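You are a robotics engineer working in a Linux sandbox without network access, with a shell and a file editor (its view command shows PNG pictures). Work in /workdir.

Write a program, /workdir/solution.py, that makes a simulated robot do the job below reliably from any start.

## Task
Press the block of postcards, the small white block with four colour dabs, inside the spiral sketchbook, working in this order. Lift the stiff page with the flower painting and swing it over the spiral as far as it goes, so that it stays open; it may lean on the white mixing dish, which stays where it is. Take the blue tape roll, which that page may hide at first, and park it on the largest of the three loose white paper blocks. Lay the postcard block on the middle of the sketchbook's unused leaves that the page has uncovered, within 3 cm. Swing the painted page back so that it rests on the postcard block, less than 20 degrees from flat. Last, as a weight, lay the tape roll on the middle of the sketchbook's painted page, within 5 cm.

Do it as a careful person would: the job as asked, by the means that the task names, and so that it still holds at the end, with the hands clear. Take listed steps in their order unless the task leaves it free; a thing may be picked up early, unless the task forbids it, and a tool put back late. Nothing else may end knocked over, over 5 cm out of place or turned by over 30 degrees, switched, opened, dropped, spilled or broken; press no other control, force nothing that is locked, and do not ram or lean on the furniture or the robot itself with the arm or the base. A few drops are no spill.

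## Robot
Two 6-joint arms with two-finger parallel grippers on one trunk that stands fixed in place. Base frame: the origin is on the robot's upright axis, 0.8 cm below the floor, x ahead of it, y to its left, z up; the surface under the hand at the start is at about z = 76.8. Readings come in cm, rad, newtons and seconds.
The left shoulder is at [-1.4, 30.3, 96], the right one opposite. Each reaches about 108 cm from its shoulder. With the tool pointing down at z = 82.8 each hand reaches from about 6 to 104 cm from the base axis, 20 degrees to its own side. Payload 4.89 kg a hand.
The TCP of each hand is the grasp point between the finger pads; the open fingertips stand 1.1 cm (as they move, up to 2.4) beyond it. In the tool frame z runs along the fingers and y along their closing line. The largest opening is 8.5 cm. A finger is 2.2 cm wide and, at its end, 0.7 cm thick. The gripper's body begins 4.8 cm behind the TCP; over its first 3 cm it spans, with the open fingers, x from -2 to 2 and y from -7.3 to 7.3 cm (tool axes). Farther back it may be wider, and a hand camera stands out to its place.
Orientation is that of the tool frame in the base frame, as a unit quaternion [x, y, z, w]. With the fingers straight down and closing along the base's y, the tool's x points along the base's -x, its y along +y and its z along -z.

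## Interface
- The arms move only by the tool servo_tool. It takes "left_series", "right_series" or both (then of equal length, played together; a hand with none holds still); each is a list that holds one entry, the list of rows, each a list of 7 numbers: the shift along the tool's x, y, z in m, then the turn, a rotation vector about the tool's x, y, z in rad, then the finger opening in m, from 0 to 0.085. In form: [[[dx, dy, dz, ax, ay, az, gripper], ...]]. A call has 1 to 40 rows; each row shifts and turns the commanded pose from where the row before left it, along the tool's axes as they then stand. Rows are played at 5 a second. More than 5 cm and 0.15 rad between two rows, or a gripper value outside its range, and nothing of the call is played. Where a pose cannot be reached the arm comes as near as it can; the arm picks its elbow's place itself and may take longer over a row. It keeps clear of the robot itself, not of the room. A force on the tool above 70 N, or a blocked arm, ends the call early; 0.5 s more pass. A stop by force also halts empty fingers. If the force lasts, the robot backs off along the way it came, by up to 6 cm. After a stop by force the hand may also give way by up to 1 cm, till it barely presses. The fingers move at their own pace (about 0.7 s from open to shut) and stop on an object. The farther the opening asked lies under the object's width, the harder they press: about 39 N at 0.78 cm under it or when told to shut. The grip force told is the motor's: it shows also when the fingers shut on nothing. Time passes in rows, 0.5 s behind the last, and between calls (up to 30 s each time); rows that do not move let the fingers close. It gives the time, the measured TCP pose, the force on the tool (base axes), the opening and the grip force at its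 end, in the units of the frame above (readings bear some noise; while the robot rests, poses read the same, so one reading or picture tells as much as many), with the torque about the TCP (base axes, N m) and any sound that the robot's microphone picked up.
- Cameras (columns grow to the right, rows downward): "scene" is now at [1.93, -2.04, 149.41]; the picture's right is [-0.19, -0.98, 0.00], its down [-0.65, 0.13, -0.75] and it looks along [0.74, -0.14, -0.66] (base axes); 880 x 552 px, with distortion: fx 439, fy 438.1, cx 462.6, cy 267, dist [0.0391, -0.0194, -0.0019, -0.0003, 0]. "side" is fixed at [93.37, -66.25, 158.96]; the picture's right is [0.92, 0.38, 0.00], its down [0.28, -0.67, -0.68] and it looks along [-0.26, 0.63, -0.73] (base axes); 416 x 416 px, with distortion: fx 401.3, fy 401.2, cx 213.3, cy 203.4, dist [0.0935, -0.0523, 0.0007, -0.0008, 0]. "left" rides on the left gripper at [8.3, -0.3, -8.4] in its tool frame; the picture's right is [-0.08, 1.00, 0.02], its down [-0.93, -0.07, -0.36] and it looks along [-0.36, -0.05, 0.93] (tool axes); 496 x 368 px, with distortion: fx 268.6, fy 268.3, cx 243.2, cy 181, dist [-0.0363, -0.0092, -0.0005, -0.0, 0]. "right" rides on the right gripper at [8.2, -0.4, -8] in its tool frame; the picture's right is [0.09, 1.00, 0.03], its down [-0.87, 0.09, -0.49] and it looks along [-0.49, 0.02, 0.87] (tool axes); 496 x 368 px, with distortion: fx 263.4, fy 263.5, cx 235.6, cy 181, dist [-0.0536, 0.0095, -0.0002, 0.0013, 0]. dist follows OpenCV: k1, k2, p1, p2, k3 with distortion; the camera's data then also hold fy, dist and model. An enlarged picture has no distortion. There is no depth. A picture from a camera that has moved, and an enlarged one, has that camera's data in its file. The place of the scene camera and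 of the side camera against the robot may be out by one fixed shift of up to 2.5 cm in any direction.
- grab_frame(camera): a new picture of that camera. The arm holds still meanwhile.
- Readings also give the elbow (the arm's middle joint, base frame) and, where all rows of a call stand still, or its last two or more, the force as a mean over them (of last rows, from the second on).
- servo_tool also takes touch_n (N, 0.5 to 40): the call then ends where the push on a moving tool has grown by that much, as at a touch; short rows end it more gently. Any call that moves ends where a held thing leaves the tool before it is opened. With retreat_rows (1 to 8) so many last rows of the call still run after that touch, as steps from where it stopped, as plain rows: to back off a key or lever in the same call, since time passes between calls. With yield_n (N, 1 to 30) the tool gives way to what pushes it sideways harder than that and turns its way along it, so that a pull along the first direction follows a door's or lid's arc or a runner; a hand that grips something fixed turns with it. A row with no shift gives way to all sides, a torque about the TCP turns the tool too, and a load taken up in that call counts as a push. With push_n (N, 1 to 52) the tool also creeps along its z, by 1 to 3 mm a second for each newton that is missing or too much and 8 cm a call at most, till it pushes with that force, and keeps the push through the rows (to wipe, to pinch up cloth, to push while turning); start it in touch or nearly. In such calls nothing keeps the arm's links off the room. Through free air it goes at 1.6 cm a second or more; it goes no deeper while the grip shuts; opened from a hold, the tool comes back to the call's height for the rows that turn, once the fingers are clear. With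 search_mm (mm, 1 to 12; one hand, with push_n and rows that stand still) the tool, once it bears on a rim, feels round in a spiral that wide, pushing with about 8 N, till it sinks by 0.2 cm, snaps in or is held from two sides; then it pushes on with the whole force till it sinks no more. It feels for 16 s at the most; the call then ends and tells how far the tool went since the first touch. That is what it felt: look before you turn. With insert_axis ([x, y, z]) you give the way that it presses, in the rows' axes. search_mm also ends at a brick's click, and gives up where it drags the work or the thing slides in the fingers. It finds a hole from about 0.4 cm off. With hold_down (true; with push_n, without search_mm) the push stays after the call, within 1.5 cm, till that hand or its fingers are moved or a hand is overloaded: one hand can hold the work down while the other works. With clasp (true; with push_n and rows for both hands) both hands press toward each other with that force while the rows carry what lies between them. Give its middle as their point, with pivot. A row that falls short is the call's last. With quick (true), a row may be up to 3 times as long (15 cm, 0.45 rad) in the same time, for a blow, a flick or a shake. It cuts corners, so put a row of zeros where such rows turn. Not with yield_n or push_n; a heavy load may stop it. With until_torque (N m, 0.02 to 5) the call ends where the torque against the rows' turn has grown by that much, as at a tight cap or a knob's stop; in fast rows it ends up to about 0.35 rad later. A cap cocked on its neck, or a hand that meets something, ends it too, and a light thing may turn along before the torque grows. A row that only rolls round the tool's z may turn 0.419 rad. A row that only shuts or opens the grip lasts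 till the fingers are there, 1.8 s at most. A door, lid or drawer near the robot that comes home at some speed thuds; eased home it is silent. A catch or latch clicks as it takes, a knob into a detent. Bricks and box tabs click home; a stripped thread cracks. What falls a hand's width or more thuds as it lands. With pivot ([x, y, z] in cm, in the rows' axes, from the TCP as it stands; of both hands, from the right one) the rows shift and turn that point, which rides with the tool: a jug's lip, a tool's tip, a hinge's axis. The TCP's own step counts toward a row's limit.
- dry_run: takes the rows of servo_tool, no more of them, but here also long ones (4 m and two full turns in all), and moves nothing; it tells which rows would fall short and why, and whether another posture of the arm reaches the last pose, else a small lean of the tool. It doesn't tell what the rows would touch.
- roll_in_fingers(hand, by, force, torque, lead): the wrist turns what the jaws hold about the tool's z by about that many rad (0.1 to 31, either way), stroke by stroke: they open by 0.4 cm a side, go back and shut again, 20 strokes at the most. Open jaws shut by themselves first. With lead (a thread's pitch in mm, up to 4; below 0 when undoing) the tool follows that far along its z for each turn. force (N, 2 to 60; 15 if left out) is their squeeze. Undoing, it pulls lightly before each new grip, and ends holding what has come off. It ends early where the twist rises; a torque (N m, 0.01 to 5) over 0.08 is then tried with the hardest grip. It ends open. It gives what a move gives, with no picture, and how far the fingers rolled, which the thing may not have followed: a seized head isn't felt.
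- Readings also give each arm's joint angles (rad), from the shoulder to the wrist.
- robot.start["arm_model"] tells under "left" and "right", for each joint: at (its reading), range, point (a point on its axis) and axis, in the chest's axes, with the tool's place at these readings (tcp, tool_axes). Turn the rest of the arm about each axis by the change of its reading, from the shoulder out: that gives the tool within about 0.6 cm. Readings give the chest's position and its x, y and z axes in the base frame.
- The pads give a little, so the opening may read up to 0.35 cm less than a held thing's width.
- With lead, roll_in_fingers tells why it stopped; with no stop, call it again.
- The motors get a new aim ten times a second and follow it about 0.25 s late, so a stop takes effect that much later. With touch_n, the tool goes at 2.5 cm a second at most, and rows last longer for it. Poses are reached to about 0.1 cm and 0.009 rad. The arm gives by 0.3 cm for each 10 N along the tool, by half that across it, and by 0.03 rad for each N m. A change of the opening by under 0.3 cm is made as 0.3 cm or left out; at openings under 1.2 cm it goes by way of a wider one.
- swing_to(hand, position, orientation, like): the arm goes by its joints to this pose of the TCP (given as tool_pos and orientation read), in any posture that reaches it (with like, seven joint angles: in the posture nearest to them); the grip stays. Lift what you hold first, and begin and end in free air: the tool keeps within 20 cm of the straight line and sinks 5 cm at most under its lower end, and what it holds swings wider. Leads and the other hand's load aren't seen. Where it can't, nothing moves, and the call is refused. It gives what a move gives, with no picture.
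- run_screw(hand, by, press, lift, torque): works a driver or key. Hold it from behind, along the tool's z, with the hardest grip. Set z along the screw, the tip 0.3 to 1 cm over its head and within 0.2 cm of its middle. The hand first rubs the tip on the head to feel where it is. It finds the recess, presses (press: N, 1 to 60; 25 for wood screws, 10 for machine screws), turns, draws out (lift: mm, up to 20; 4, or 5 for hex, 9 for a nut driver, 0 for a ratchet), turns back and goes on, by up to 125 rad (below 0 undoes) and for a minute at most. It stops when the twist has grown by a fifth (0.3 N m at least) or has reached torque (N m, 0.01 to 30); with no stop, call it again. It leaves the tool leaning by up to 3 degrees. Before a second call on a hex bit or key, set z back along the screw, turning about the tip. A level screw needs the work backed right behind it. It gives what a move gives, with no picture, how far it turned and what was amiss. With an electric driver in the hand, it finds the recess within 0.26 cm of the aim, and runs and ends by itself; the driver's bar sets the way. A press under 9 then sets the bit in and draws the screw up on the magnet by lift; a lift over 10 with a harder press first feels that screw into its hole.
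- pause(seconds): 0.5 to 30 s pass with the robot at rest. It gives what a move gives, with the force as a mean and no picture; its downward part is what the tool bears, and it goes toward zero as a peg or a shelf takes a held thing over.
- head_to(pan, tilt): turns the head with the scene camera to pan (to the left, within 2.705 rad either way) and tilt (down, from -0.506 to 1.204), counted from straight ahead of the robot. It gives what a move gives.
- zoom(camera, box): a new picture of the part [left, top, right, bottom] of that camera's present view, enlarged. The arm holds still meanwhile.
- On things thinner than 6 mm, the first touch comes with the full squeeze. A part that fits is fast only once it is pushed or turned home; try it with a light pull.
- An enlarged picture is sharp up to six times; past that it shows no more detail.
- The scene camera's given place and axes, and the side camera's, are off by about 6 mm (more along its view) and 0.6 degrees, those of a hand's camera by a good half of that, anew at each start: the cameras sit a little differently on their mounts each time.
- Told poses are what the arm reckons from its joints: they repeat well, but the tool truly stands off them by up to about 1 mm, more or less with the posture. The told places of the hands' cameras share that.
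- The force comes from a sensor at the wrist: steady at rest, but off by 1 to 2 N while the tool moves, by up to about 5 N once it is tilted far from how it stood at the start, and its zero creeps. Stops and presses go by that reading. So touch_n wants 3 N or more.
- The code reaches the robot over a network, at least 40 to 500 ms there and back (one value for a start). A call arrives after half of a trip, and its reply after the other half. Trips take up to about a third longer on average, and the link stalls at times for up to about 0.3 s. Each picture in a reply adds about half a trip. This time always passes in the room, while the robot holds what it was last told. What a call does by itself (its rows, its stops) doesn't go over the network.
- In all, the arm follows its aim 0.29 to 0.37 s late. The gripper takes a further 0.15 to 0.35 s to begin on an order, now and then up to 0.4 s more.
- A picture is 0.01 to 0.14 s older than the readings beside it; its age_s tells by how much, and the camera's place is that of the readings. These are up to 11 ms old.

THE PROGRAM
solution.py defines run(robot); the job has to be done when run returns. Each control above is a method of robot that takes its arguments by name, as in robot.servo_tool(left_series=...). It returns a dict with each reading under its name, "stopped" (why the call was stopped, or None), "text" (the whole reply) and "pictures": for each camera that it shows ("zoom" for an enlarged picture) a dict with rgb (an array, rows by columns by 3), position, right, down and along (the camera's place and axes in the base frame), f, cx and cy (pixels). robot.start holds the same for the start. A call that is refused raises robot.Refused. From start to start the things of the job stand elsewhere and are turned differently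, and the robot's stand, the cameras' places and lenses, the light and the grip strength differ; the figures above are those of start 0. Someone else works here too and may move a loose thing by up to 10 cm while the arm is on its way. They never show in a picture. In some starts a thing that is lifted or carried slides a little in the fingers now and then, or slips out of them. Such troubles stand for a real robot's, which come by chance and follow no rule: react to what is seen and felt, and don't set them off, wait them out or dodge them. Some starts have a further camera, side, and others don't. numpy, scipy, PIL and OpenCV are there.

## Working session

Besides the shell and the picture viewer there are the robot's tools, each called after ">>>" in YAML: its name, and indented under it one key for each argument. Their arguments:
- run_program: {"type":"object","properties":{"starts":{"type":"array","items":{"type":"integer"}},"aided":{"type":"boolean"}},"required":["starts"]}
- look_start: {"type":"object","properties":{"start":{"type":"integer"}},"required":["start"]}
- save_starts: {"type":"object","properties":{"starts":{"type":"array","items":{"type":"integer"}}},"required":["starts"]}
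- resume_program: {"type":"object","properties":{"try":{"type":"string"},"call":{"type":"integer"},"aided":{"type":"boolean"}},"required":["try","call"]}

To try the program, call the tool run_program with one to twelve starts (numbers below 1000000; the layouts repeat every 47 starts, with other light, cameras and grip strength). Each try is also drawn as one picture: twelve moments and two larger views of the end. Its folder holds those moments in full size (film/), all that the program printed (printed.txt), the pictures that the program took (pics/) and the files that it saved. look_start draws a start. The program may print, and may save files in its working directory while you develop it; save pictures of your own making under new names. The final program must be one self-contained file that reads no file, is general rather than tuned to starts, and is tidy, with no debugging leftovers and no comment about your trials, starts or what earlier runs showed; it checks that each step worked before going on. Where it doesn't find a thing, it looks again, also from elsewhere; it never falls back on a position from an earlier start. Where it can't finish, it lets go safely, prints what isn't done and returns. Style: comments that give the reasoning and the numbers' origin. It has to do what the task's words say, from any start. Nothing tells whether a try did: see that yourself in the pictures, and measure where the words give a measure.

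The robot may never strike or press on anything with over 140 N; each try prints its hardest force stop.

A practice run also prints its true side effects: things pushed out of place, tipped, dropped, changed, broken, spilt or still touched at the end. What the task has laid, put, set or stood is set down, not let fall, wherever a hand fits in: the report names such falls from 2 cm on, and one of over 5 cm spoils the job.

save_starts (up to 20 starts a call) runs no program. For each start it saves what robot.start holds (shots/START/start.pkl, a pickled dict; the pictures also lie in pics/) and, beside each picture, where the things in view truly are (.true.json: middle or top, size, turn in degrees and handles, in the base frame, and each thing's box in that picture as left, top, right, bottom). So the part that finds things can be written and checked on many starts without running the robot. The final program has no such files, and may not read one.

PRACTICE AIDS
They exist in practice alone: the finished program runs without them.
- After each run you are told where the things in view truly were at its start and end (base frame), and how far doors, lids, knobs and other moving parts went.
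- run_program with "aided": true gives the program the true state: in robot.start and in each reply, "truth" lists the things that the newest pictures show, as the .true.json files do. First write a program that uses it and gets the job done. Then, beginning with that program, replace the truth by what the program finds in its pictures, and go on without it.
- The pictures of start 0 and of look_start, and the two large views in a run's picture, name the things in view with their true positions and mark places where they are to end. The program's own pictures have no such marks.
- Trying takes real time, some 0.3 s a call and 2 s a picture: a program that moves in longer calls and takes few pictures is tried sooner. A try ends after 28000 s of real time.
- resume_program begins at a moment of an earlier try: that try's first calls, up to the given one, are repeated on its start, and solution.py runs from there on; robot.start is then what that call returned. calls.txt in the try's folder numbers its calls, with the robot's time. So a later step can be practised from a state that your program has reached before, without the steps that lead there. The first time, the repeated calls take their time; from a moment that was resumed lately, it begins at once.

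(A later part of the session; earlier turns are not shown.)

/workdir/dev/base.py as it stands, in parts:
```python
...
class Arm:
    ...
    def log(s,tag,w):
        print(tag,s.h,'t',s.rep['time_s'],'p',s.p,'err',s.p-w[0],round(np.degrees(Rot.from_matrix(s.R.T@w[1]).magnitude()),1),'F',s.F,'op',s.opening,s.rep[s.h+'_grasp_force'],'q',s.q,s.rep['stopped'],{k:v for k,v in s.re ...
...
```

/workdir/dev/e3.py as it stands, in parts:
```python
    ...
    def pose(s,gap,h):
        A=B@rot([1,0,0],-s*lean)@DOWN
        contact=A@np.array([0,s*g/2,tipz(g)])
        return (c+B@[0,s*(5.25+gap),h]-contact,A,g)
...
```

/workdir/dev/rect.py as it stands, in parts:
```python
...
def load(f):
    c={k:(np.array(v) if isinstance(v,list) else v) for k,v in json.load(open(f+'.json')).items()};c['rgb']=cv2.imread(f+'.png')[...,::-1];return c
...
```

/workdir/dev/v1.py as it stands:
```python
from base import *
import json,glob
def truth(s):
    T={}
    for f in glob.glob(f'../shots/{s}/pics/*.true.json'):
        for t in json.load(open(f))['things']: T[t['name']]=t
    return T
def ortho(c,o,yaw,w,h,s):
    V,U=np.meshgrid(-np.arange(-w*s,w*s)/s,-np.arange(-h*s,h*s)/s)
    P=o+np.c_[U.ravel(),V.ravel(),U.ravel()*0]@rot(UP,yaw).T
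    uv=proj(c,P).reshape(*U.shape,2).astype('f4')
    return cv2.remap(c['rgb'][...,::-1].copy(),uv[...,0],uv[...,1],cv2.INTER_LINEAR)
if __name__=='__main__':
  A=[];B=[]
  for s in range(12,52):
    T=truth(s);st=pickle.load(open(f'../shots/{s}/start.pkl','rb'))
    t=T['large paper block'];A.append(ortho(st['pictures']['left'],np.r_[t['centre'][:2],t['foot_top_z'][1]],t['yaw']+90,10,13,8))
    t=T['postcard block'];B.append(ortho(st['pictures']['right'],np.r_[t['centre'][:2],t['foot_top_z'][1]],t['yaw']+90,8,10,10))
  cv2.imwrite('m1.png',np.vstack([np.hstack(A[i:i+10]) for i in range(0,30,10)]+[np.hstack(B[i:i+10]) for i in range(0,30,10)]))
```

View /workdir/dev/m1.png

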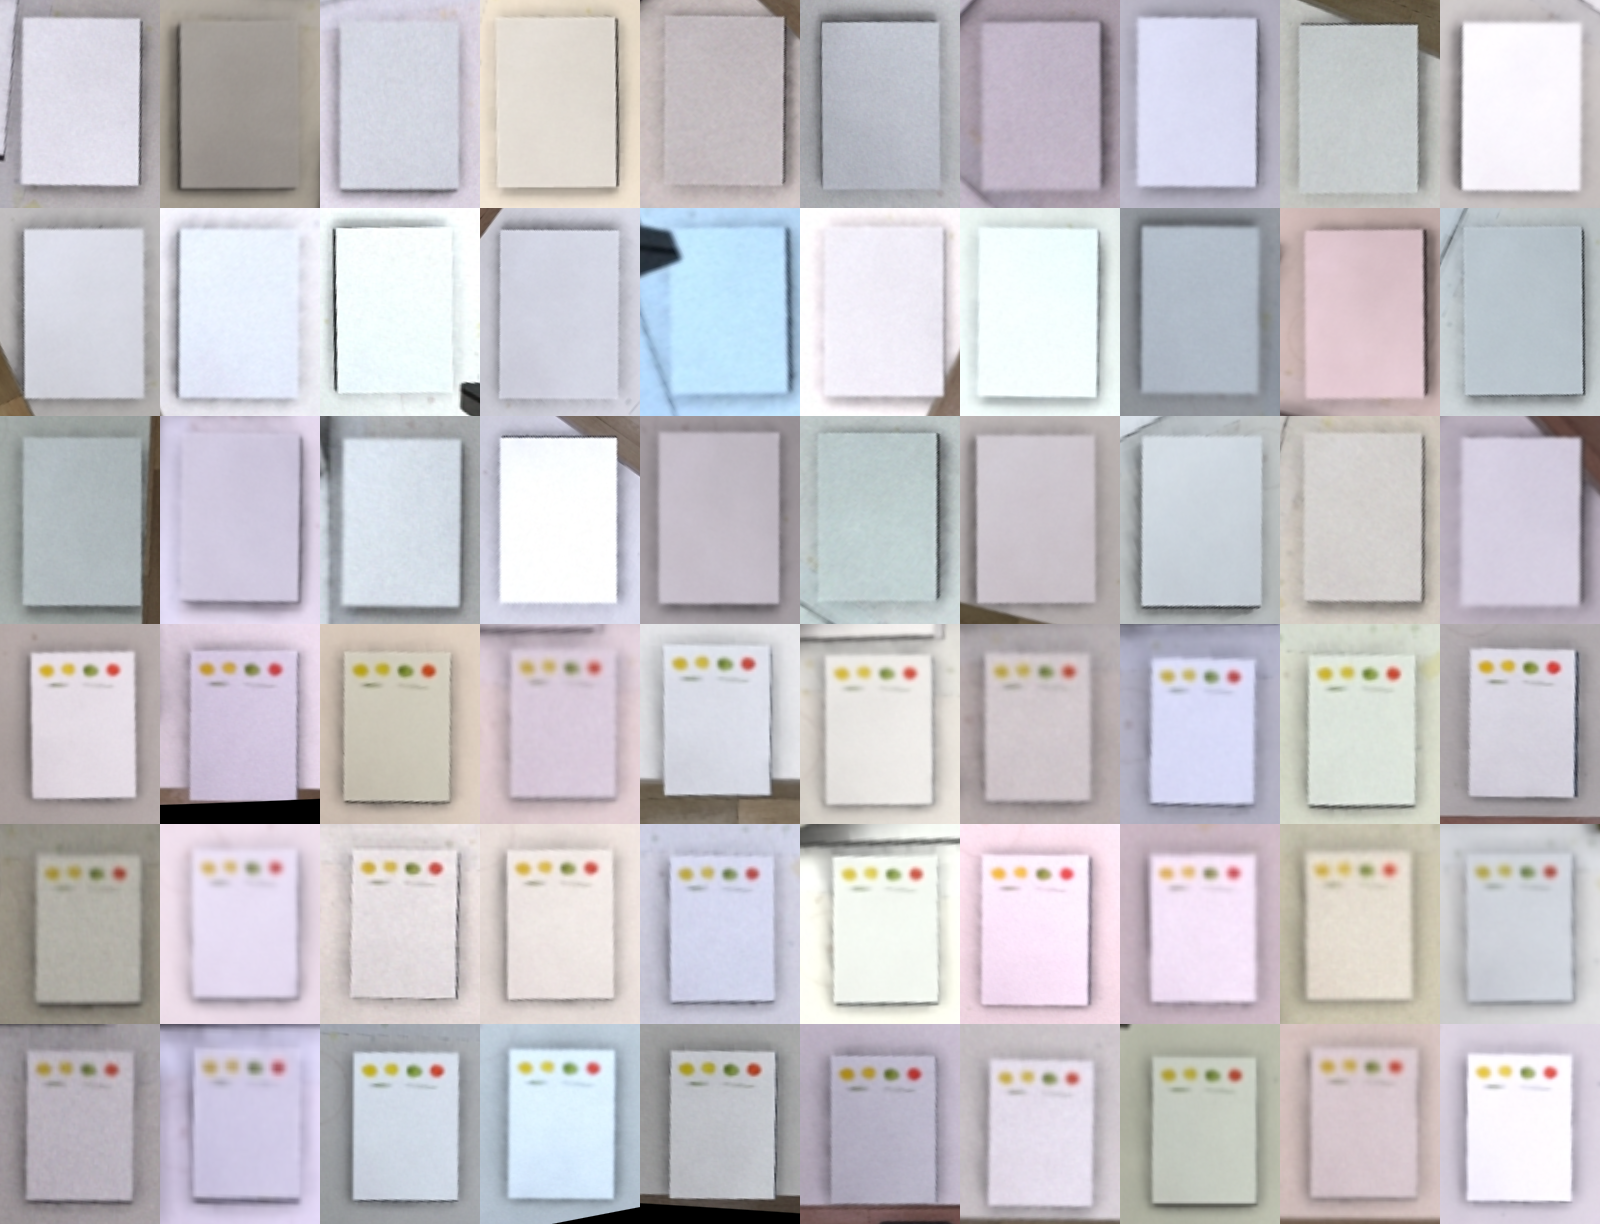

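```bash
cd /workdir; grep -m3 "another\|other posture" runs/008_start0/printed.txt | cut -c1-330; grep "RAW right -90 38 -16 0" runs/008_start0/printed.txt | tail -1 | cut -c1-300
cat > dev/p1_head.py <<'E'
"""Press the postcard block inside the spiral sketchbook.

The page is turned lying loosely between the open jaws, so that its hinge is never forced.  The tape
roll is taken by its wall.  The postcard block is wider than the jaws open and would buckle if it were
squeezed edge to edge, so it is slid part way over the table's edge and pinched by its faces.

Lengths are in cm and angles in degrees.  In a thing's own frame u points away from the robot, v to
the left and w up.
"""
from collections import namedtuple

import cv2
import numpy as np
from scipy.spatial.transform import Rotation

# The things' measured sizes.  Their places and the table's height are found anew each time.
POSTCARD = (14.8, 10.5, 0.8)        # an A6 block: length, width, thickness
LARGE_BLOCK = (21.0, 14.8, 1.1)     # an A5 block; its size tells it from the other two
DABS = [(5.4, 3.5), (5.5, 1.3), (5.4, -0.9), (5.4, -3.2)]   # (u, v) from the postcard block's middle
TAPE_RADIUS, TAPE_WALL, TAPE_HEIGHT = 5.6, 1.8, 2.5
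COVER = (28.7, 22.5)                # each half of the open sketchbook: along and across the spiral
PAGE_LENGTH = 28.0
LEAF_MIDDLE = 11.0                  # from the hinge to the middle of a leaf
COVER_TOP, HINGE, LEAVES_TOP, SPIRAL_MIDDLE = 0.2, 0.6, 0.8, 1.3    # heights over the table
PAGE_OFFSET = 0.3                   # the page's plane passes this far over its hinge
TABLE_ABOUT = 76.5                  # the robot's working height; it only aims the first looks

# The gripper: how far the fingertips stand beyond the TCP at these openings.
TIP_OPENINGS, TIP_REACHES = (0.0, 2.2, 4.5, 6.5, 8.5), (2.4, 2.4, 2.2, 1.8, 1.1)
WIDE = 8.5

U_AXIS, V_AXIS, UP = np.eye(3)
Pose = namedtuple("Pose", "position axes opening")


class GiveUp(Exception):
    """The job cannot be finished; the message tells why."""


# ---------------------------------------------------------------------------------------- geometry

def turn(axis, degrees):
    return Rotation.from_rotvec(np.radians(degrees) * np.asarray(axis)).as_matrix()


def wrap(degrees, period=360.0):
    return (degrees + period / 2) % period - period / 2


def apart(a, b):
    """Distance of two points as seen from above."""
    return float(np.hypot(a[0] - b[0], a[1] - b[1]))


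def attitude(heading, tilt=0.0, roll=0.0):
    """Tool axes: fingers down, tilted toward the heading, then rolled about themselves."""
    return turn(UP, heading) @ turn(V_AXIS, -tilt) @ np.diag([-1.0, 1.0, -1.0]) @ turn(UP, roll)


def tip_pose(point, axes, opening, finger=0.0):
    """The pose that puts a pad's end (finger = +1 or -1 along the tool's y; 0 between them) on a point."""
    tip = [0.0, finger * opening / 2, np.interp(opening, TIP_OPENINGS, TIP_REACHES)]
    return Pose(point - axes @ tip, axes, opening)


def shifted(pose, by):
    return pose._replace(position=pose.position + by)


class Frame:
    """A thing's place: origin, heading, and the slope with which its right side rises."""

    def __init__(self, origin, heading=0.0, slope=0.0):
        self.origin = np.array(origin, float)
        self.heading = heading
        self.slope = slope
        self.axes = turn(UP, heading) @ turn(U_AXIS, -slope)

    def point(self, u, v, w=0.0):
        return self.origin + self.axes @ [u, v, w]

    def local(self, points):
        return (points - self.origin) @ self.axes

    def outline(self, size):
        """Points all round a block of this size."""
        steps = np.linspace(-0.5, 0.5, 21)
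        return np.array([self.point(a * size[0], b * size[1])
                         for t in steps for a, b in ((t, -0.5), (t, 0.5), (-0.5, t), (0.5, t))])

    def gap(self, size, points):
        """How far the nearest point lies outside a block of this size; below 0 it is inside."""
        over = np.abs(self.local(np.atleast_2d(points))[:, :2]) - np.array(size[:2]) / 2
        return float(np.min(np.linalg.norm(np.maximum(over, 0), axis=1) + np.minimum(over.max(axis=1), 0)))


E
cat > dev/p2_see.py <<'E'
# ------------------------------------------------------------------------------------------ seeing

class View:
    """A picture, as layers that depend little on the light and on the camera's colour cast."""

    def __init__(self, picture, hidden=()):
        self.camera = picture
        rgb = picture["rgb"].astype(np.float32) + 12.0      # the offset calms the grain in the dark
        grey = rgb.mean(axis=2)
        # Paper and table fill the brighter half of a picture: that is white.
        red, green, blue = np.moveaxis(rgb / np.median(rgb[grey >= np.median(grey)], axis=0), 2, 0)
        seen = np.ones(grey.shape, np.uint8)
        for corners in hidden:
            cv2.fillConvexPoly(seen, cv2.convexHull(self.project(corners).astype(np.int32)), 0)
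        paint = np.log(np.maximum(red, green) / blue)       # yellow, green and red all lack blue
        tape = (blue > 1.5 * red) & (blue > 1.2 * green)
        self.layers = np.dstack([np.log(grey), paint, tape, seen]).astype(np.float32)

    def project(self, points):
        """Pixels of points in the base frame; those far outside the view get a pixel off the picture."""
        camera = self.camera
        rays = points - camera["position"]
        depth = np.maximum(rays @ camera["along"], 0.1)
        x, y = (np.clip(rays @ camera[axis] / depth, -1.6, 1.6) for axis in ("right", "down"))
        k1, k2, p1, p2 = camera.get("dist", np.zeros(4))[:4]
        r2 = x * x + y * y
        radial = 1 + k1 * r2 + k2 * r2 * r2
        column = camera["cx"] + camera["f"] * (x * radial + 2 * p1 * x * y + p2 * (r2 + 2 * x * x))
        row = camera["cy"] + camera.get("fy", camera["f"]) * (y * radial + 2 * p2 * x * y + p1 * (r2 + 2 * y * y))
        return np.stack([column, row], axis=-1).astype(np.float32)

    def sample(self, points):
        """The layers (log brightness, paint, tape, seen) at a grid of points."""
        return cv2.split(cv2.remap(self.layers, self.project(points), None, cv2.INTER_LINEAR))


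class Plan:
    """A view redrawn to scale on a frame's plane, rows along u and columns along v."""

    def __init__(self, view, frame, half, cell):
        self.cell = cell
        ticks = np.arange(-int(half / cell), int(half / cell) + 1) * cell
        self.u, self.v = np.meshgrid(ticks, ticks, indexing="ij")
        points = frame.origin + self.u[..., None] * frame.axes[:, 0] + self.v[..., None] * frame.axes[:, 1]
        self.bright, self.paint, self.tape, self.seen = view.sample(points)
        eye = frame.local(view.camera["position"])
        self.lean = -eye[:2] / eye[2]       # a point 1 cm over the plane is drawn this far off

    def at(self, layer, u, v):
        """For each cell, the layer's value (u, v) further on."""
        move = np.float32([[1, 0, -v / self.cell], [0, 1, -u / self.cell]])
        return cv2.warpAffine(layer, move, layer.shape[::-1])

    def mean(self, layer, length, width):
        """For each cell, the layer's mean over a box round it."""
        return cv2.blur(layer, tuple(2 * int(abs(side) / self.cell / 2) + 1 for side in (width, length)))

    def evidence(self, contrast, clear):
        """Contrast squashed to -1..1, so that one black line cannot outvote three faint ones."""
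        return contrast / (np.abs(contrast) + clear) * (self.mean(self.seen, 2.0, 2.0) > 0.99)

    def rim(self, middle, length):
        """Evidence for a block's side there: its contact shadow lies just outside the top face."""
        out = np.sign(middle)
        along = np.abs(out[::-1])
        bright = self.mean(self.bright, *(2.0 * along))
        drop = self.at(bright, *(-0.25 * out)) - self.at(bright, *(0.25 * out))
        return self.at(self.mean(self.evidence(drop, 0.02), *(length * along)), *middle)

    def dark_line(self, middle, extent, width):
        """Evidence for a line that is darker than both its sides."""
        along = np.sign(extent)
        across = along[::-1] * (width / 2 + 0.4)
        bright = self.mean(self.bright, *(2.0 * along + 0.6 * width * along[::-1]))
        depth = np.minimum(self.at(bright, *across), self.at(bright, *-across)) - bright
        return self.at(self.mean(self.evidence(np.maximum(depth, 0), 0.1), *extent), *middle)


def block_score(plan, size):
    """A rim on all four sides and a blank middle."""
    length, width = size[:2]
    sides = [plan.rim((sign * length / 2, 0), width - 1) for sign in (-1, 1)]
    sides += [plan.rim((0, sign * width / 2), length - 1) for sign in (-1, 1)]
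    detail = np.abs(plan.mean(plan.bright, 0.8, 0.8) - plan.mean(plan.bright, 2.0, 2.0))
    clutter = plan.mean(plan.evidence(detail, 0.05), length - 9, width - 3)
    return 0.75 * np.mean(sides, axis=0) + 0.25 * np.min(sides, axis=0) - clutter


def postcard_score(plan):
    """The block's outline, and four spots of paint with bare paper before and behind them."""
    paint = plan.mean(plan.paint, 0.7, 0.9)
    spot = plan.evidence(paint - np.maximum(plan.at(paint, 1.1, 0), plan.at(paint, -1.1, 0)), 0.15)
    dabs = [plan.at(spot, *dab) for dab in DABS]
    return 0.5 * block_score(plan, POSTCARD) + 0.25 * (np.mean(dabs, axis=0) + np.min(dabs, axis=0))


def book_score(plan):
    """The covers' dark near edge, the spiral square to it, the outer edges, and no paint on the left."""
    length, width = COVER
    near = [plan.dark_line((-length / 2, sign * width / 2), (0, width - 1), 0.3) for sign in (-1, 1)]
    outer = [plan.dark_line((0, sign * (width - 0.3)), (length - 1, 0), 0.6) for sign in (-1, 1)]
    spiral = plan.dark_line(plan.lean * (SPIRAL_MIDDLE - COVER_TOP), (length - 2, 0), 1.7)
    painted = plan.at(plan.mean(np.float32(plan.paint > 0.3), length - 4, width - 4), 0, width / 2)
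    return 0.2 * sum(near) + 0.1 * sum(outer) + 0.4 * spiral - painted


def tape_score(plan):
    """The share of the roll's outline that is blue, less the blue in its hole and round it."""
    ticks = np.arange(-int(10 / plan.cell), int(10 / plan.cell) + 1) * plan.cell
    u, v = np.meshgrid(ticks, ticks, indexing="ij")
    # The plan lies on the roll's top; lower parts of the outer wall are drawn nearer to the camera.
    radius = np.min([np.hypot(u + down * plan.lean[0], v + down * plan.lean[1])
                     for down in np.linspace(0, TAPE_HEIGHT, 6)], axis=0)
    hole = np.hypot(u, v) < TAPE_RADIUS - TAPE_WALL + 0.3       # with the card core
    ring = (radius < TAPE_RADIUS) & ~hole
    kernel = (2.0 * ring - (radius < TAPE_RADIUS + 1.5)) / ring.sum()
    return cv2.filter2D(plan.tape * plan.seen, -1, kernel.astype(np.float32), borderType=cv2.BORDER_CONSTANT)


# score: the pattern; radius: its extent; top: its height over what the thing lies on;
# headings: those to try; enough: the score, out of 1, from which the thing counts as seen.
Kind = namedtuple("Kind", "name score radius top headings enough")
BOOK = Kind("sketchbook", book_score, 25, COVER_TOP, range(-30, 31, 2), 0.3)
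CARDS = Kind("postcard block", postcard_score, 10, POSTCARD[2], range(-180, 180, 5), 0.4)
LARGE = Kind("large paper block", lambda plan: block_score(plan, LARGE_BLOCK), 13, LARGE_BLOCK[2],
             range(-90, 90, 3), 0.35)
TAPE = Kind("tape roll", tape_score, 10, TAPE_HEIGHT, range(0, 1), 0.4)


def best_match(view, kind, origin, reach, headings, cell):
    best = (-np.inf, None)
    for heading in headings:
        frame = Frame(origin, heading)
        plan = Plan(view, frame, reach + kind.radius, cell)
        scores = np.where(np.hypot(plan.u, plan.v) <= reach, kind.score(plan), -np.inf)
        peak = np.unravel_index(np.argmax(scores), scores.shape)
        if scores[peak] > best[0]:
            best = (scores[peak], Frame(frame.point(plan.u[peak], plan.v[peak]), heading))
    return best


def find(view, kind, near, reach):
    """The frame of a thing within reach of a point of the surface that it lies on, or None."""
    _, frame = best_match(view, kind, near + kind.top * UP, reach, kind.headings, 0.25)
    finer = frame.heading + kind.headings.step * np.linspace(-1, 1, 13)
    score, frame = best_match(view, kind, frame.origin, 1.5, finer, 0.1)
    return Frame(frame.origin - kind.top * UP, frame.heading) if score >= kind.enough else None


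def find_table_edge(view, near, reach):
    """The frame on the line, about square to near's u, where the bright top ends over the floor, or None."""
    best = (0.4, None)
    for heading in near.heading + np.arange(-10, 10.1, 0.5):
        frame = Frame(near.origin, heading)
        plan = Plan(view, frame, max(reach + 5, 20), 0.2)
        step = plan.at(plan.bright, 0.3, 0) - plan.at(plan.bright, -0.3, 0)
        # A mere dark line on the table is bright again 3 cm further on.
        lasting = (plan.at(plan.bright, 1.5, 0) - plan.at(plan.bright, -3, 0)) * plan.at(plan.seen, -3, 0)
        evidence = plan.evidence(np.minimum(step, lasting), 0.15)
        scores = evidence[:, np.abs(plan.v[0]) < 18].mean(axis=1) * (np.abs(plan.u[:, 0]) <= reach)
        if scores.max() > best[0]:
            best = (scores.max(), Frame(frame.point(plan.u[np.argmax(scores), 0], 0), heading))
    return best[1]


def page_frame(book, angle):
    """The page's plane at this angle from shut; the page reaches from the origin toward -v."""
    hinge = Frame(book.point(0, 0, HINGE), book.heading, angle)
    return Frame(hinge.point(0, 0, PAGE_OFFSET), book.heading, angle)


def find_page_angle(view, book):
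    """The page's angle from shut, by its near edge standing bright over its own shadow, or None."""
    plan = Plan(view, Frame(book.point(2, -LEAF_MIDDLE, LEAVES_TOP), book.heading), 9, 0.2)
    painting_shows = np.mean(plan.paint > 0.45) > 0.04
    # The last degrees at either end are left out: there the covers' own edge would answer.
    angles = np.arange(4, 80, 0.5) if painting_shows else np.arange(100, 174, 0.5)
    radii = np.arange(3, 18, 0.5)
    best = (0.3, None)
    for angle in angles:
        page = page_frame(book, angle)
        for edge in -PAGE_LENGTH / 2 + np.array([-0.3, -0.15, 0, 0.15, 0.3]):
            points = np.array([[page.point(edge + side, -radius) for radius in radii] for side in (0.25, -0.25)])
            bright, _, _, seen = view.sample(points)
            drop = bright[0] - bright[1]
            score = np.mean(drop / (np.abs(drop) + 0.1) * seen.min(axis=0))
            if score > best[0]:
                best = (score, float(angle))
    return best[1]


E
cat > dev/t1.py <<'E'
import sys,pickle,time,json,glob
exec(open('p1_head.py').read()+open('p2_see.py').read())
np.set_printoptions(precision=1,suppress=True,linewidth=200)
from v1 import truth
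bm=best_match;S=[]
def best_match(*a):
    r=bm(*a);S.append(r[0]);return r
def one(s):
    T=truth(s);st=pickle.load(open(f'../shots/{s}/start.pkl','rb'));zt=T['sketchbook']['foot_top_z'][0]
    o=[s];t0=time.time()
    for cam,kind,name in (('scene',BOOK,'sketchbook'),('right',CARDS,'postcard block'),('left',LARGE,'large paper block')):
        v=View(st['pictures'][cam])
        f=find(v,kind._replace(enough=-1),np.array([78,0,zt]),42)
        c=T[name]['centre'] if kind is not BOOK else T['painted page']['pivot']
        o+=[(f.origin-c)[:2],round(wrap(f.heading-T[name]['yaw']-90,180),1),'%.2f %.2f |'%tuple(S[-2:])]
    print(*o,round(time.time()-t0,1),flush=True)
for s in range(0,14): one(s)
E
cd dev; python3 t1.py
```

```text
RAW right 90 38 -32 60 right hand would fall short: row 3, 4, 5, 6, 7, 8, 9 (row 3: the arm would meet the robot's body; short by 0.0 cm and 0.14 rad; another posture of the arm reaches the last pose) 
RAW right 90 38 -16 60 right hand would fall short: row 5, 6, 7, 8, 9 (row 5: the arm would meet the robot's body; short by 0.0 cm and 0.192 rad; another posture of the arm reaches the last pose) 
RAW right 90 38 -8 60 right hand would fall short: row 7, 8, 9 (row 7: the arm would meet the robot's body; short by 0.0 cm and 0.209 rad; another posture of the arm reaches the last pose) 
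RAW right -90 38 -16 0 right hand would fall short: row 8, 9 (row 8: the arm would meet the robot's body; short by 0.0 cm and 0.087 rad; no clear posture reaches the last pose from here; it does with the tool turned by [0.0, 0.262, 0.0] rad about the base axes) 
0 [ 2.5 -1.3] 0.7 0.58 0.70 | [-0.55 -0.15] 1.0 0.77 0.78 | [0.54 0.17] 0.0 0.85 0.86 | 4.2
1 [0.29 0.81] 0.0 0.54 0.64 | [-0.43 -0.  ] 0.5 0.72 0.80 | [-0.23  0.12] 0.0 0.86 0.87 | 4.2
2 [-0.32  0.94] -0.3 0.51 0.65 | [-0.08  0.44] 0.7 0.81 0.85 | [-0.07 -0.06] 0.0 0.86 0.89 | 4.4
3 [-0.48 -0.86] 0.0 0.71 0.77 | [-0.13  0.38] 0.2 0.79 0.82 | [-0.31  0.24] 0.5 0.90 0.91 | 4.2
4 [2.66 2.34] 0.3 0.57 0.67 | [-0.51  0.25] 0.7 0.79 0.85 | [0.   0.44] 0.5 0.90 0.91 | 4.2
5 [-1.63  0.79] 0.3 0.65 0.72 | [-0.17  0.54] 0.8 0.79 0.81 | [0.35 0.7 ] 0.5 0.86 0.92 | 4.2
6 [1.1  0.71] 1.3 0.57 0.64 | [ 0.25 -0.05] 0.2 0.78 0.86 | [ 0.46 -0.11] -0.5 0.86 0.88 | 4.5
7 [-0.59 -1.29] 0.0 0.54 0.71 | [-0.32  0.14] -0.2 0.74 0.80 | [-0.4   0.24] 0.0 0.85 0.88 | 4.5
8 [1.91 2.62] 1.0 0.57 0.72 | [-0.15 -0.09] 0.2 0.76 0.80 | [-0.33  0.18] -0.5 0.90 0.91 | 4.3
9 [3.5 0.7] -0.7 0.48 0.60 | [-0.2  -0.35] 0.2 0.61 0.76 | [0.19 0.4 ] 0.5 0.69 0.72 | 4.3
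10 [2.56 1.16] 1.0 0.53 0.67 | [-0.66 -0.13] 0.2 0.79 0.82 | [-0.1  -0.18] -0.5 0.88 0.91 | 4.4
11 [ 0.61 -1.09] -0.3 0.63 0.69 | [ 0.1 -0.6] -0.2 0.83 0.84 | [ 0.13 -0.29] 0.0 0.85 0.87 | 4.4
12 [2.12 0.51] 1.7 0.58 0.67 | [-0.05 -0.22] 1.0 0.85 0.87 | [ 0.09 -0.35] -0.5 0.87 0.91 | 4.3
13 [-0.43 -3.17] 0.7 0.61 0.68 | [ 0.01 -0.22] 0.2 0.62 0.64 | [-0.01  0.16] 0.5 0.54 0.70 | 4.4
```

```bash
cd /workdir; ls; ls dev runs; cat dev/p1_head.py
```

```text
dev
pics
runs
shots
solution.py
start0
dev:
base.py
e1.py
e2.py
e3.py
e4.py
e5.py
e6.py
e7.py
g.py
m1.png
m2.png
mm.py
mont.py
p1_head.py
p2_see.py
reach.py
rect.py
t1.py
tab.py
v1.py

runs:
004_start0
005_start0
006_start0
007_start0
008_start0
009_start0
010_start1
010_start3
010_start5
010_start8
010_start9
"""Press the postcard block inside the spiral sketchbook.

The page is turned lying loosely between the open jaws, so that its hinge is never forced.  The tape
roll is taken by its wall.  The postcard block is wider than the jaws open and would buckle if it were
squeezed edge to edge, so it is slid part way over the table's edge and pinched by its faces.

Lengths are in cm and angles in degrees.  In a thing's own frame u points away from the robot, v to
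the left and w up.
"""
from collections import namedtuple

import cv2
import numpy as np
from scipy.spatial.transform import Rotation

# The things' measured sizes.  Their places and the table's height are found anew each time.
POSTCARD = (14.8, 10.5, 0.8)        # an A6 block: length, width, thickness
LARGE_BLOCK = (21.0, 14.8, 1.1)     # an A5 block; its size tells it from the other two
DABS = [(5.4, 3.5), (5.5, 1.3), (5.4, -0.9), (5.4, -3.2)]   # (u, v) from the postcard block's middle
TAPE_RADIUS, TAPE_WALL, TAPE_HEIGHT = 5.6, 1.8, 2.5
COVER = (28.7, 22.5)                # each half of the open sketchbook: along and across the spiral
PAGE_LENGTH = 28.0
LEAF_MIDDLE = 11.0                  # from the hinge to the middle of a leaf
COVER_TOP, HINGE, LEAVES_TOP, SPIRAL_MIDDLE = 0.2, 0.6, 0.8, 1.3    # heights over the table
PAGE_OFFSET = 0.3                   # the page's plane passes this far over its hinge
TABLE_ABOUT = 76.5                  # the robot's working height; it only aims the first looks

# The gripper: how far the fingertips stand beyond the TCP at these openings.
TIP_OPENINGS, TIP_REACHES = (0.0, 2.2, 4.5, 6.5, 8.5), (2.4, 2.4, 2.2, 1.8, 1.1)
WIDE = 8.5

U_AXIS, V_AXIS, UP = np.eye(3)
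Pose = namedtuple("Pose", "position axes opening")


class GiveUp(Exception):
    """The job cannot be finished; the message tells why."""


# ---------------------------------------------------------------------------------------- geometry

def turn(axis, degrees):
    return Rotation.from_rotvec(np.radians(degrees) * np.asarray(axis)).as_matrix()


def wrap(degrees, period=360.0):
    return (degrees + period / 2) % period - period / 2


def apart(a, b):
    """Distance of two points as seen from above."""
    return float(np.hypot(a[0] - b[0], a[1] - b[1]))


def attitude(heading, tilt=0.0, roll=0.0):
    """Tool axes: fingers down, tilted toward the heading, then rolled about themselves."""
    return turn(UP, heading) @ turn(V_AXIS, -tilt) @ np.diag([-1.0, 1.0, -1.0]) @ turn(UP, roll)


def tip_pose(point, axes, opening, finger=0.0):
    """The pose that puts a pad's end (finger = +1 or -1 along the tool's y; 0 between them) on a point."""
    tip = [0.0, finger * opening / 2, np.interp(opening, TIP_OPENINGS, TIP_REACHES)]
    return Pose(point - axes @ tip, axes, opening)


def shifted(pose, by):
    return pose._replace(position=pose.position + by)


class Frame:
    """A thing's place: origin, heading, and the slope with which its right side rises."""

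    def __init__(self, origin, heading=0.0, slope=0.0):
        self.origin = np.array(origin, float)
        self.heading = heading
        self.slope = slope
        self.axes = turn(UP, heading) @ turn(U_AXIS, -slope)

    def point(self, u, v, w=0.0):
        return self.origin + self.axes @ [u, v, w]

    def local(self, points):
        return (points - self.origin) @ self.axes

    def outline(self, size):
        """Points all round a block of this size."""
        steps = np.linspace(-0.5, 0.5, 21)
        return np.array([self.point(a * size[0], b * size[1])
                         for t in steps for a, b in ((t, -0.5), (t, 0.5), (-0.5, t), (0.5, t))])

    def gap(self, size, points):
        """How far the nearest point lies outside a block of this size; below 0 it is inside."""
        over = np.abs(self.local(np.atleast_2d(points))[:, :2]) - np.array(size[:2]) / 2
        return float(np.min(np.linalg.norm(np.maximum(over, 0), axis=1) + np.minimum(over.max(axis=1), 0)))
```

```bash
cd /workdir; cat dev/p2_see.py
```

```text
# ------------------------------------------------------------------------------------------ seeing

class View:
    """A picture, as layers that depend little on the light and on the camera's colour cast."""

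    def __init__(self, picture, hidden=()):
        self.camera = picture
        rgb = picture["rgb"].astype(np.float32) + 12.0      # the offset calms the grain in the dark
        grey = rgb.mean(axis=2)
        # Paper and table fill the brighter half of a picture: that is white.
        red, green, blue = np.moveaxis(rgb / np.median(rgb[grey >= np.median(grey)], axis=0), 2, 0)
        seen = np.ones(grey.shape, np.uint8)
        for corners in hidden:
            cv2.fillConvexPoly(seen, cv2.convexHull(self.project(corners).astype(np.int32)), 0)
        paint = np.log(np.maximum(red, green) / blue)       # yellow, green and red all lack blue
        tape = (blue > 1.5 * red) & (blue > 1.2 * green)
        self.layers = np.dstack([np.log(grey), paint, tape, seen]).astype(np.float32)

    def project(self, points):
        """Pixels of points in the base frame; those far outside the view get a pixel off the picture."""
        camera = self.camera
        rays = points - camera["position"]
        depth = np.maximum(rays @ camera["along"], 0.1)
        x, y = (np.clip(rays @ camera[axis] / depth, -1.6, 1.6) for axis in ("right", "down"))
        k1, k2, p1, p2 = camera.get("dist", np.zeros(4))[:4]
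        r2 = x * x + y * y
        radial = 1 + k1 * r2 + k2 * r2 * r2
        column = camera["cx"] + camera["f"] * (x * radial + 2 * p1 * x * y + p2 * (r2 + 2 * x * x))
        row = camera["cy"] + camera.get("fy", camera["f"]) * (y * radial + 2 * p2 * x * y + p1 * (r2 + 2 * y * y))
        return np.stack([column, row], axis=-1).astype(np.float32)

    def sample(self, points):
        """The layers (log brightness, paint, tape, seen) at a grid of points."""
        return cv2.split(cv2.remap(self.layers, self.project(points), None, cv2.INTER_LINEAR))


class Plan:
    """A view redrawn to scale on a frame's plane, rows along u and columns along v."""

    def __init__(self, view, frame, half, cell):
        self.cell = cell
        ticks = np.arange(-int(half / cell), int(half / cell) + 1) * cell
        self.u, self.v = np.meshgrid(ticks, ticks, indexing="ij")
        points = frame.origin + self.u[..., None] * frame.axes[:, 0] + self.v[..., None] * frame.axes[:, 1]
        self.bright, self.paint, self.tape, self.seen = view.sample(points)
        eye = frame.local(view.camera["position"])
        self.lean = -eye[:2] / eye[2]       # a point 1 cm over the plane is drawn this far off

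    def at(self, layer, u, v):
        """For each cell, the layer's value (u, v) further on."""
        move = np.float32([[1, 0, -v / self.cell], [0, 1, -u / self.cell]])
        return cv2.warpAffine(layer, move, layer.shape[::-1])

    def mean(self, layer, length, width):
        """For each cell, the layer's mean over a box round it."""
        return cv2.blur(layer, tuple(2 * int(abs(side) / self.cell / 2) + 1 for side in (width, length)))

    def evidence(self, contrast, clear):
        """Contrast squashed to -1..1, so that one black line cannot outvote three faint ones."""
        return contrast / (np.abs(contrast) + clear) * (self.mean(self.seen, 2.0, 2.0) > 0.99)

    def rim(self, middle, length):
        """Evidence for a block's side there: its contact shadow lies just outside the top face."""
        out = np.sign(middle)
        along = np.abs(out[::-1])
        bright = self.mean(self.bright, *(2.0 * along))
        drop = self.at(bright, *(-0.25 * out)) - self.at(bright, *(0.25 * out))
        return self.at(self.mean(self.evidence(drop, 0.02), *(length * along)), *middle)

    def dark_line(self, middle, extent, width):
        """Evidence for a line that is darker than both its sides."""
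        along = np.sign(extent)
        across = along[::-1] * (width / 2 + 0.4)
        bright = self.mean(self.bright, *(2.0 * along + 0.6 * width * along[::-1]))
        depth = np.minimum(self.at(bright, *across), self.at(bright, *-across)) - bright
        return self.at(self.mean(self.evidence(np.maximum(depth, 0), 0.1), *extent), *middle)


def block_score(plan, size):
    """A rim on all four sides and a blank middle."""
    length, width = size[:2]
    sides = [plan.rim((sign * length / 2, 0), width - 1) for sign in (-1, 1)]
    sides += [plan.rim((0, sign * width / 2), length - 1) for sign in (-1, 1)]
    detail = np.abs(plan.mean(plan.bright, 0.8, 0.8) - plan.mean(plan.bright, 2.0, 2.0))
    clutter = plan.mean(plan.evidence(detail, 0.05), length - 9, width - 3)
    return 0.75 * np.mean(sides, axis=0) + 0.25 * np.min(sides, axis=0) - clutter


def postcard_score(plan):
    """The block's outline, and four spots of paint with bare paper before and behind them."""
    paint = plan.mean(plan.paint, 0.7, 0.9)
    spot = plan.evidence(paint - np.maximum(plan.at(paint, 1.1, 0), plan.at(paint, -1.1, 0)), 0.15)
    dabs = [plan.at(spot, *dab) for dab in DABS]
    return 0.5 * block_score(plan, POSTCARD) + 0.25 * (np.mean(dabs, axis=0) + np.min(dabs, axis=0))


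def book_score(plan):
    """The covers' dark near edge, the spiral square to it, the outer edges, and no paint on the left."""
    length, width = COVER
    near = [plan.dark_line((-length / 2, sign * width / 2), (0, width - 1), 0.3) for sign in (-1, 1)]
    outer = [plan.dark_line((0, sign * (width - 0.3)), (length - 1, 0), 0.6) for sign in (-1, 1)]
    spiral = plan.dark_line(plan.lean * (SPIRAL_MIDDLE - COVER_TOP), (length - 2, 0), 1.7)
    painted = plan.at(plan.mean(np.float32(plan.paint > 0.3), length - 4, width - 4), 0, width / 2)
    return 0.2 * sum(near) + 0.1 * sum(outer) + 0.4 * spiral - painted


def tape_score(plan):
    """The share of the roll's outline that is blue, less the blue in its hole and round it."""
    ticks = np.arange(-int(10 / plan.cell), int(10 / plan.cell) + 1) * plan.cell
    u, v = np.meshgrid(ticks, ticks, indexing="ij")
    # The plan lies on the roll's top; lower parts of the outer wall are drawn nearer to the camera.
    radius = np.min([np.hypot(u + down * plan.lean[0], v + down * plan.lean[1])
                     for down in np.linspace(0, TAPE_HEIGHT, 6)], axis=0)
    hole = np.hypot(u, v) < TAPE_RADIUS - TAPE_WALL + 0.3       # with the card core
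    ring = (radius < TAPE_RADIUS) & ~hole
    kernel = (2.0 * ring - (radius < TAPE_RADIUS + 1.5)) / ring.sum()
    return cv2.filter2D(plan.tape * plan.seen, -1, kernel.astype(np.float32), borderType=cv2.BORDER_CONSTANT)


# score: the pattern; radius: its extent; top: its height over what the thing lies on;
# headings: those to try; enough: the score, out of 1, from which the thing counts as seen.
Kind = namedtuple("Kind", "name score radius top headings enough")
BOOK = Kind("sketchbook", book_score, 25, COVER_TOP, range(-30, 31, 2), 0.3)
CARDS = Kind("postcard block", postcard_score, 10, POSTCARD[2], range(-180, 180, 5), 0.4)
LARGE = Kind("large paper block", lambda plan: block_score(plan, LARGE_BLOCK), 13, LARGE_BLOCK[2],
             range(-90, 90, 3), 0.35)
TAPE = Kind("tape roll", tape_score, 10, TAPE_HEIGHT, range(0, 1), 0.4)


def best_match(view, kind, origin, reach, headings, cell):
    best = (-np.inf, None)
    for heading in headings:
        frame = Frame(origin, heading)
        plan = Plan(view, frame, reach + kind.radius, cell)
        scores = np.where(np.hypot(plan.u, plan.v) <= reach, kind.score(plan), -np.inf)
        peak = np.unravel_index(np.argmax(scores), scores.shape)
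        if scores[peak] > best[0]:
            best = (scores[peak], Frame(frame.point(plan.u[peak], plan.v[peak]), heading))
    return best


def find(view, kind, near, reach):
    """The frame of a thing within reach of a point of the surface that it lies on, or None."""
    _, frame = best_match(view, kind, near + kind.top * UP, reach, kind.headings, 0.25)
    finer = frame.heading + kind.headings.step * np.linspace(-1, 1, 13)
    score, frame = best_match(view, kind, frame.origin, 1.5, finer, 0.1)
    return Frame(frame.origin - kind.top * UP, frame.heading) if score >= kind.enough else None


def find_table_edge(view, near, reach):
    """The frame on the line, about square to near's u, where the bright top ends over the floor, or None."""
    best = (0.4, None)
    for heading in near.heading + np.arange(-10, 10.1, 0.5):
        frame = Frame(near.origin, heading)
        plan = Plan(view, frame, max(reach + 5, 20), 0.2)
        step = plan.at(plan.bright, 0.3, 0) - plan.at(plan.bright, -0.3, 0)
        # A mere dark line on the table is bright again 3 cm further on.
        lasting = (plan.at(plan.bright, 1.5, 0) - plan.at(plan.bright, -3, 0)) * plan.at(plan.seen, -3, 0)
        evidence = plan.evidence(np.minimum(step, lasting), 0.15)
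        scores = evidence[:, np.abs(plan.v[0]) < 18].mean(axis=1) * (np.abs(plan.u[:, 0]) <= reach)
        if scores.max() > best[0]:
            best = (scores.max(), Frame(frame.point(plan.u[np.argmax(scores), 0], 0), heading))
    return best[1]


def page_frame(book, angle):
    """The page's plane at this angle from shut; the page reaches from the origin toward -v."""
    hinge = Frame(book.point(0, 0, HINGE), book.heading, angle)
    return Frame(hinge.point(0, 0, PAGE_OFFSET), book.heading, angle)


def find_page_angle(view, book):
    """The page's angle from shut, by its near edge standing bright over its own shadow, or None."""
    plan = Plan(view, Frame(book.point(2, -LEAF_MIDDLE, LEAVES_TOP), book.heading), 9, 0.2)
    painting_shows = np.mean(plan.paint > 0.45) > 0.04
    # The last degrees at either end are left out: there the covers' own edge would answer.
    angles = np.arange(4, 80, 0.5) if painting_shows else np.arange(100, 174, 0.5)
    radii = np.arange(3, 18, 0.5)
    best = (0.3, None)
    for angle in angles:
        page = page_frame(book, angle)
        for edge in -PAGE_LENGTH / 2 + np.array([-0.3, -0.15, 0, 0.15, 0.3]):
            points = np.array([[page.point(edge + side, -radius) for radius in radii] for side in (0.25, -0.25)])
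            bright, _, _, seen = view.sample(points)
            drop = bright[0] - bright[1]
            score = np.mean(drop / (np.abs(drop) + 0.1) * seen.min(axis=0))
            if score > best[0]:
                best = (score, float(angle))
    return best[1]
```

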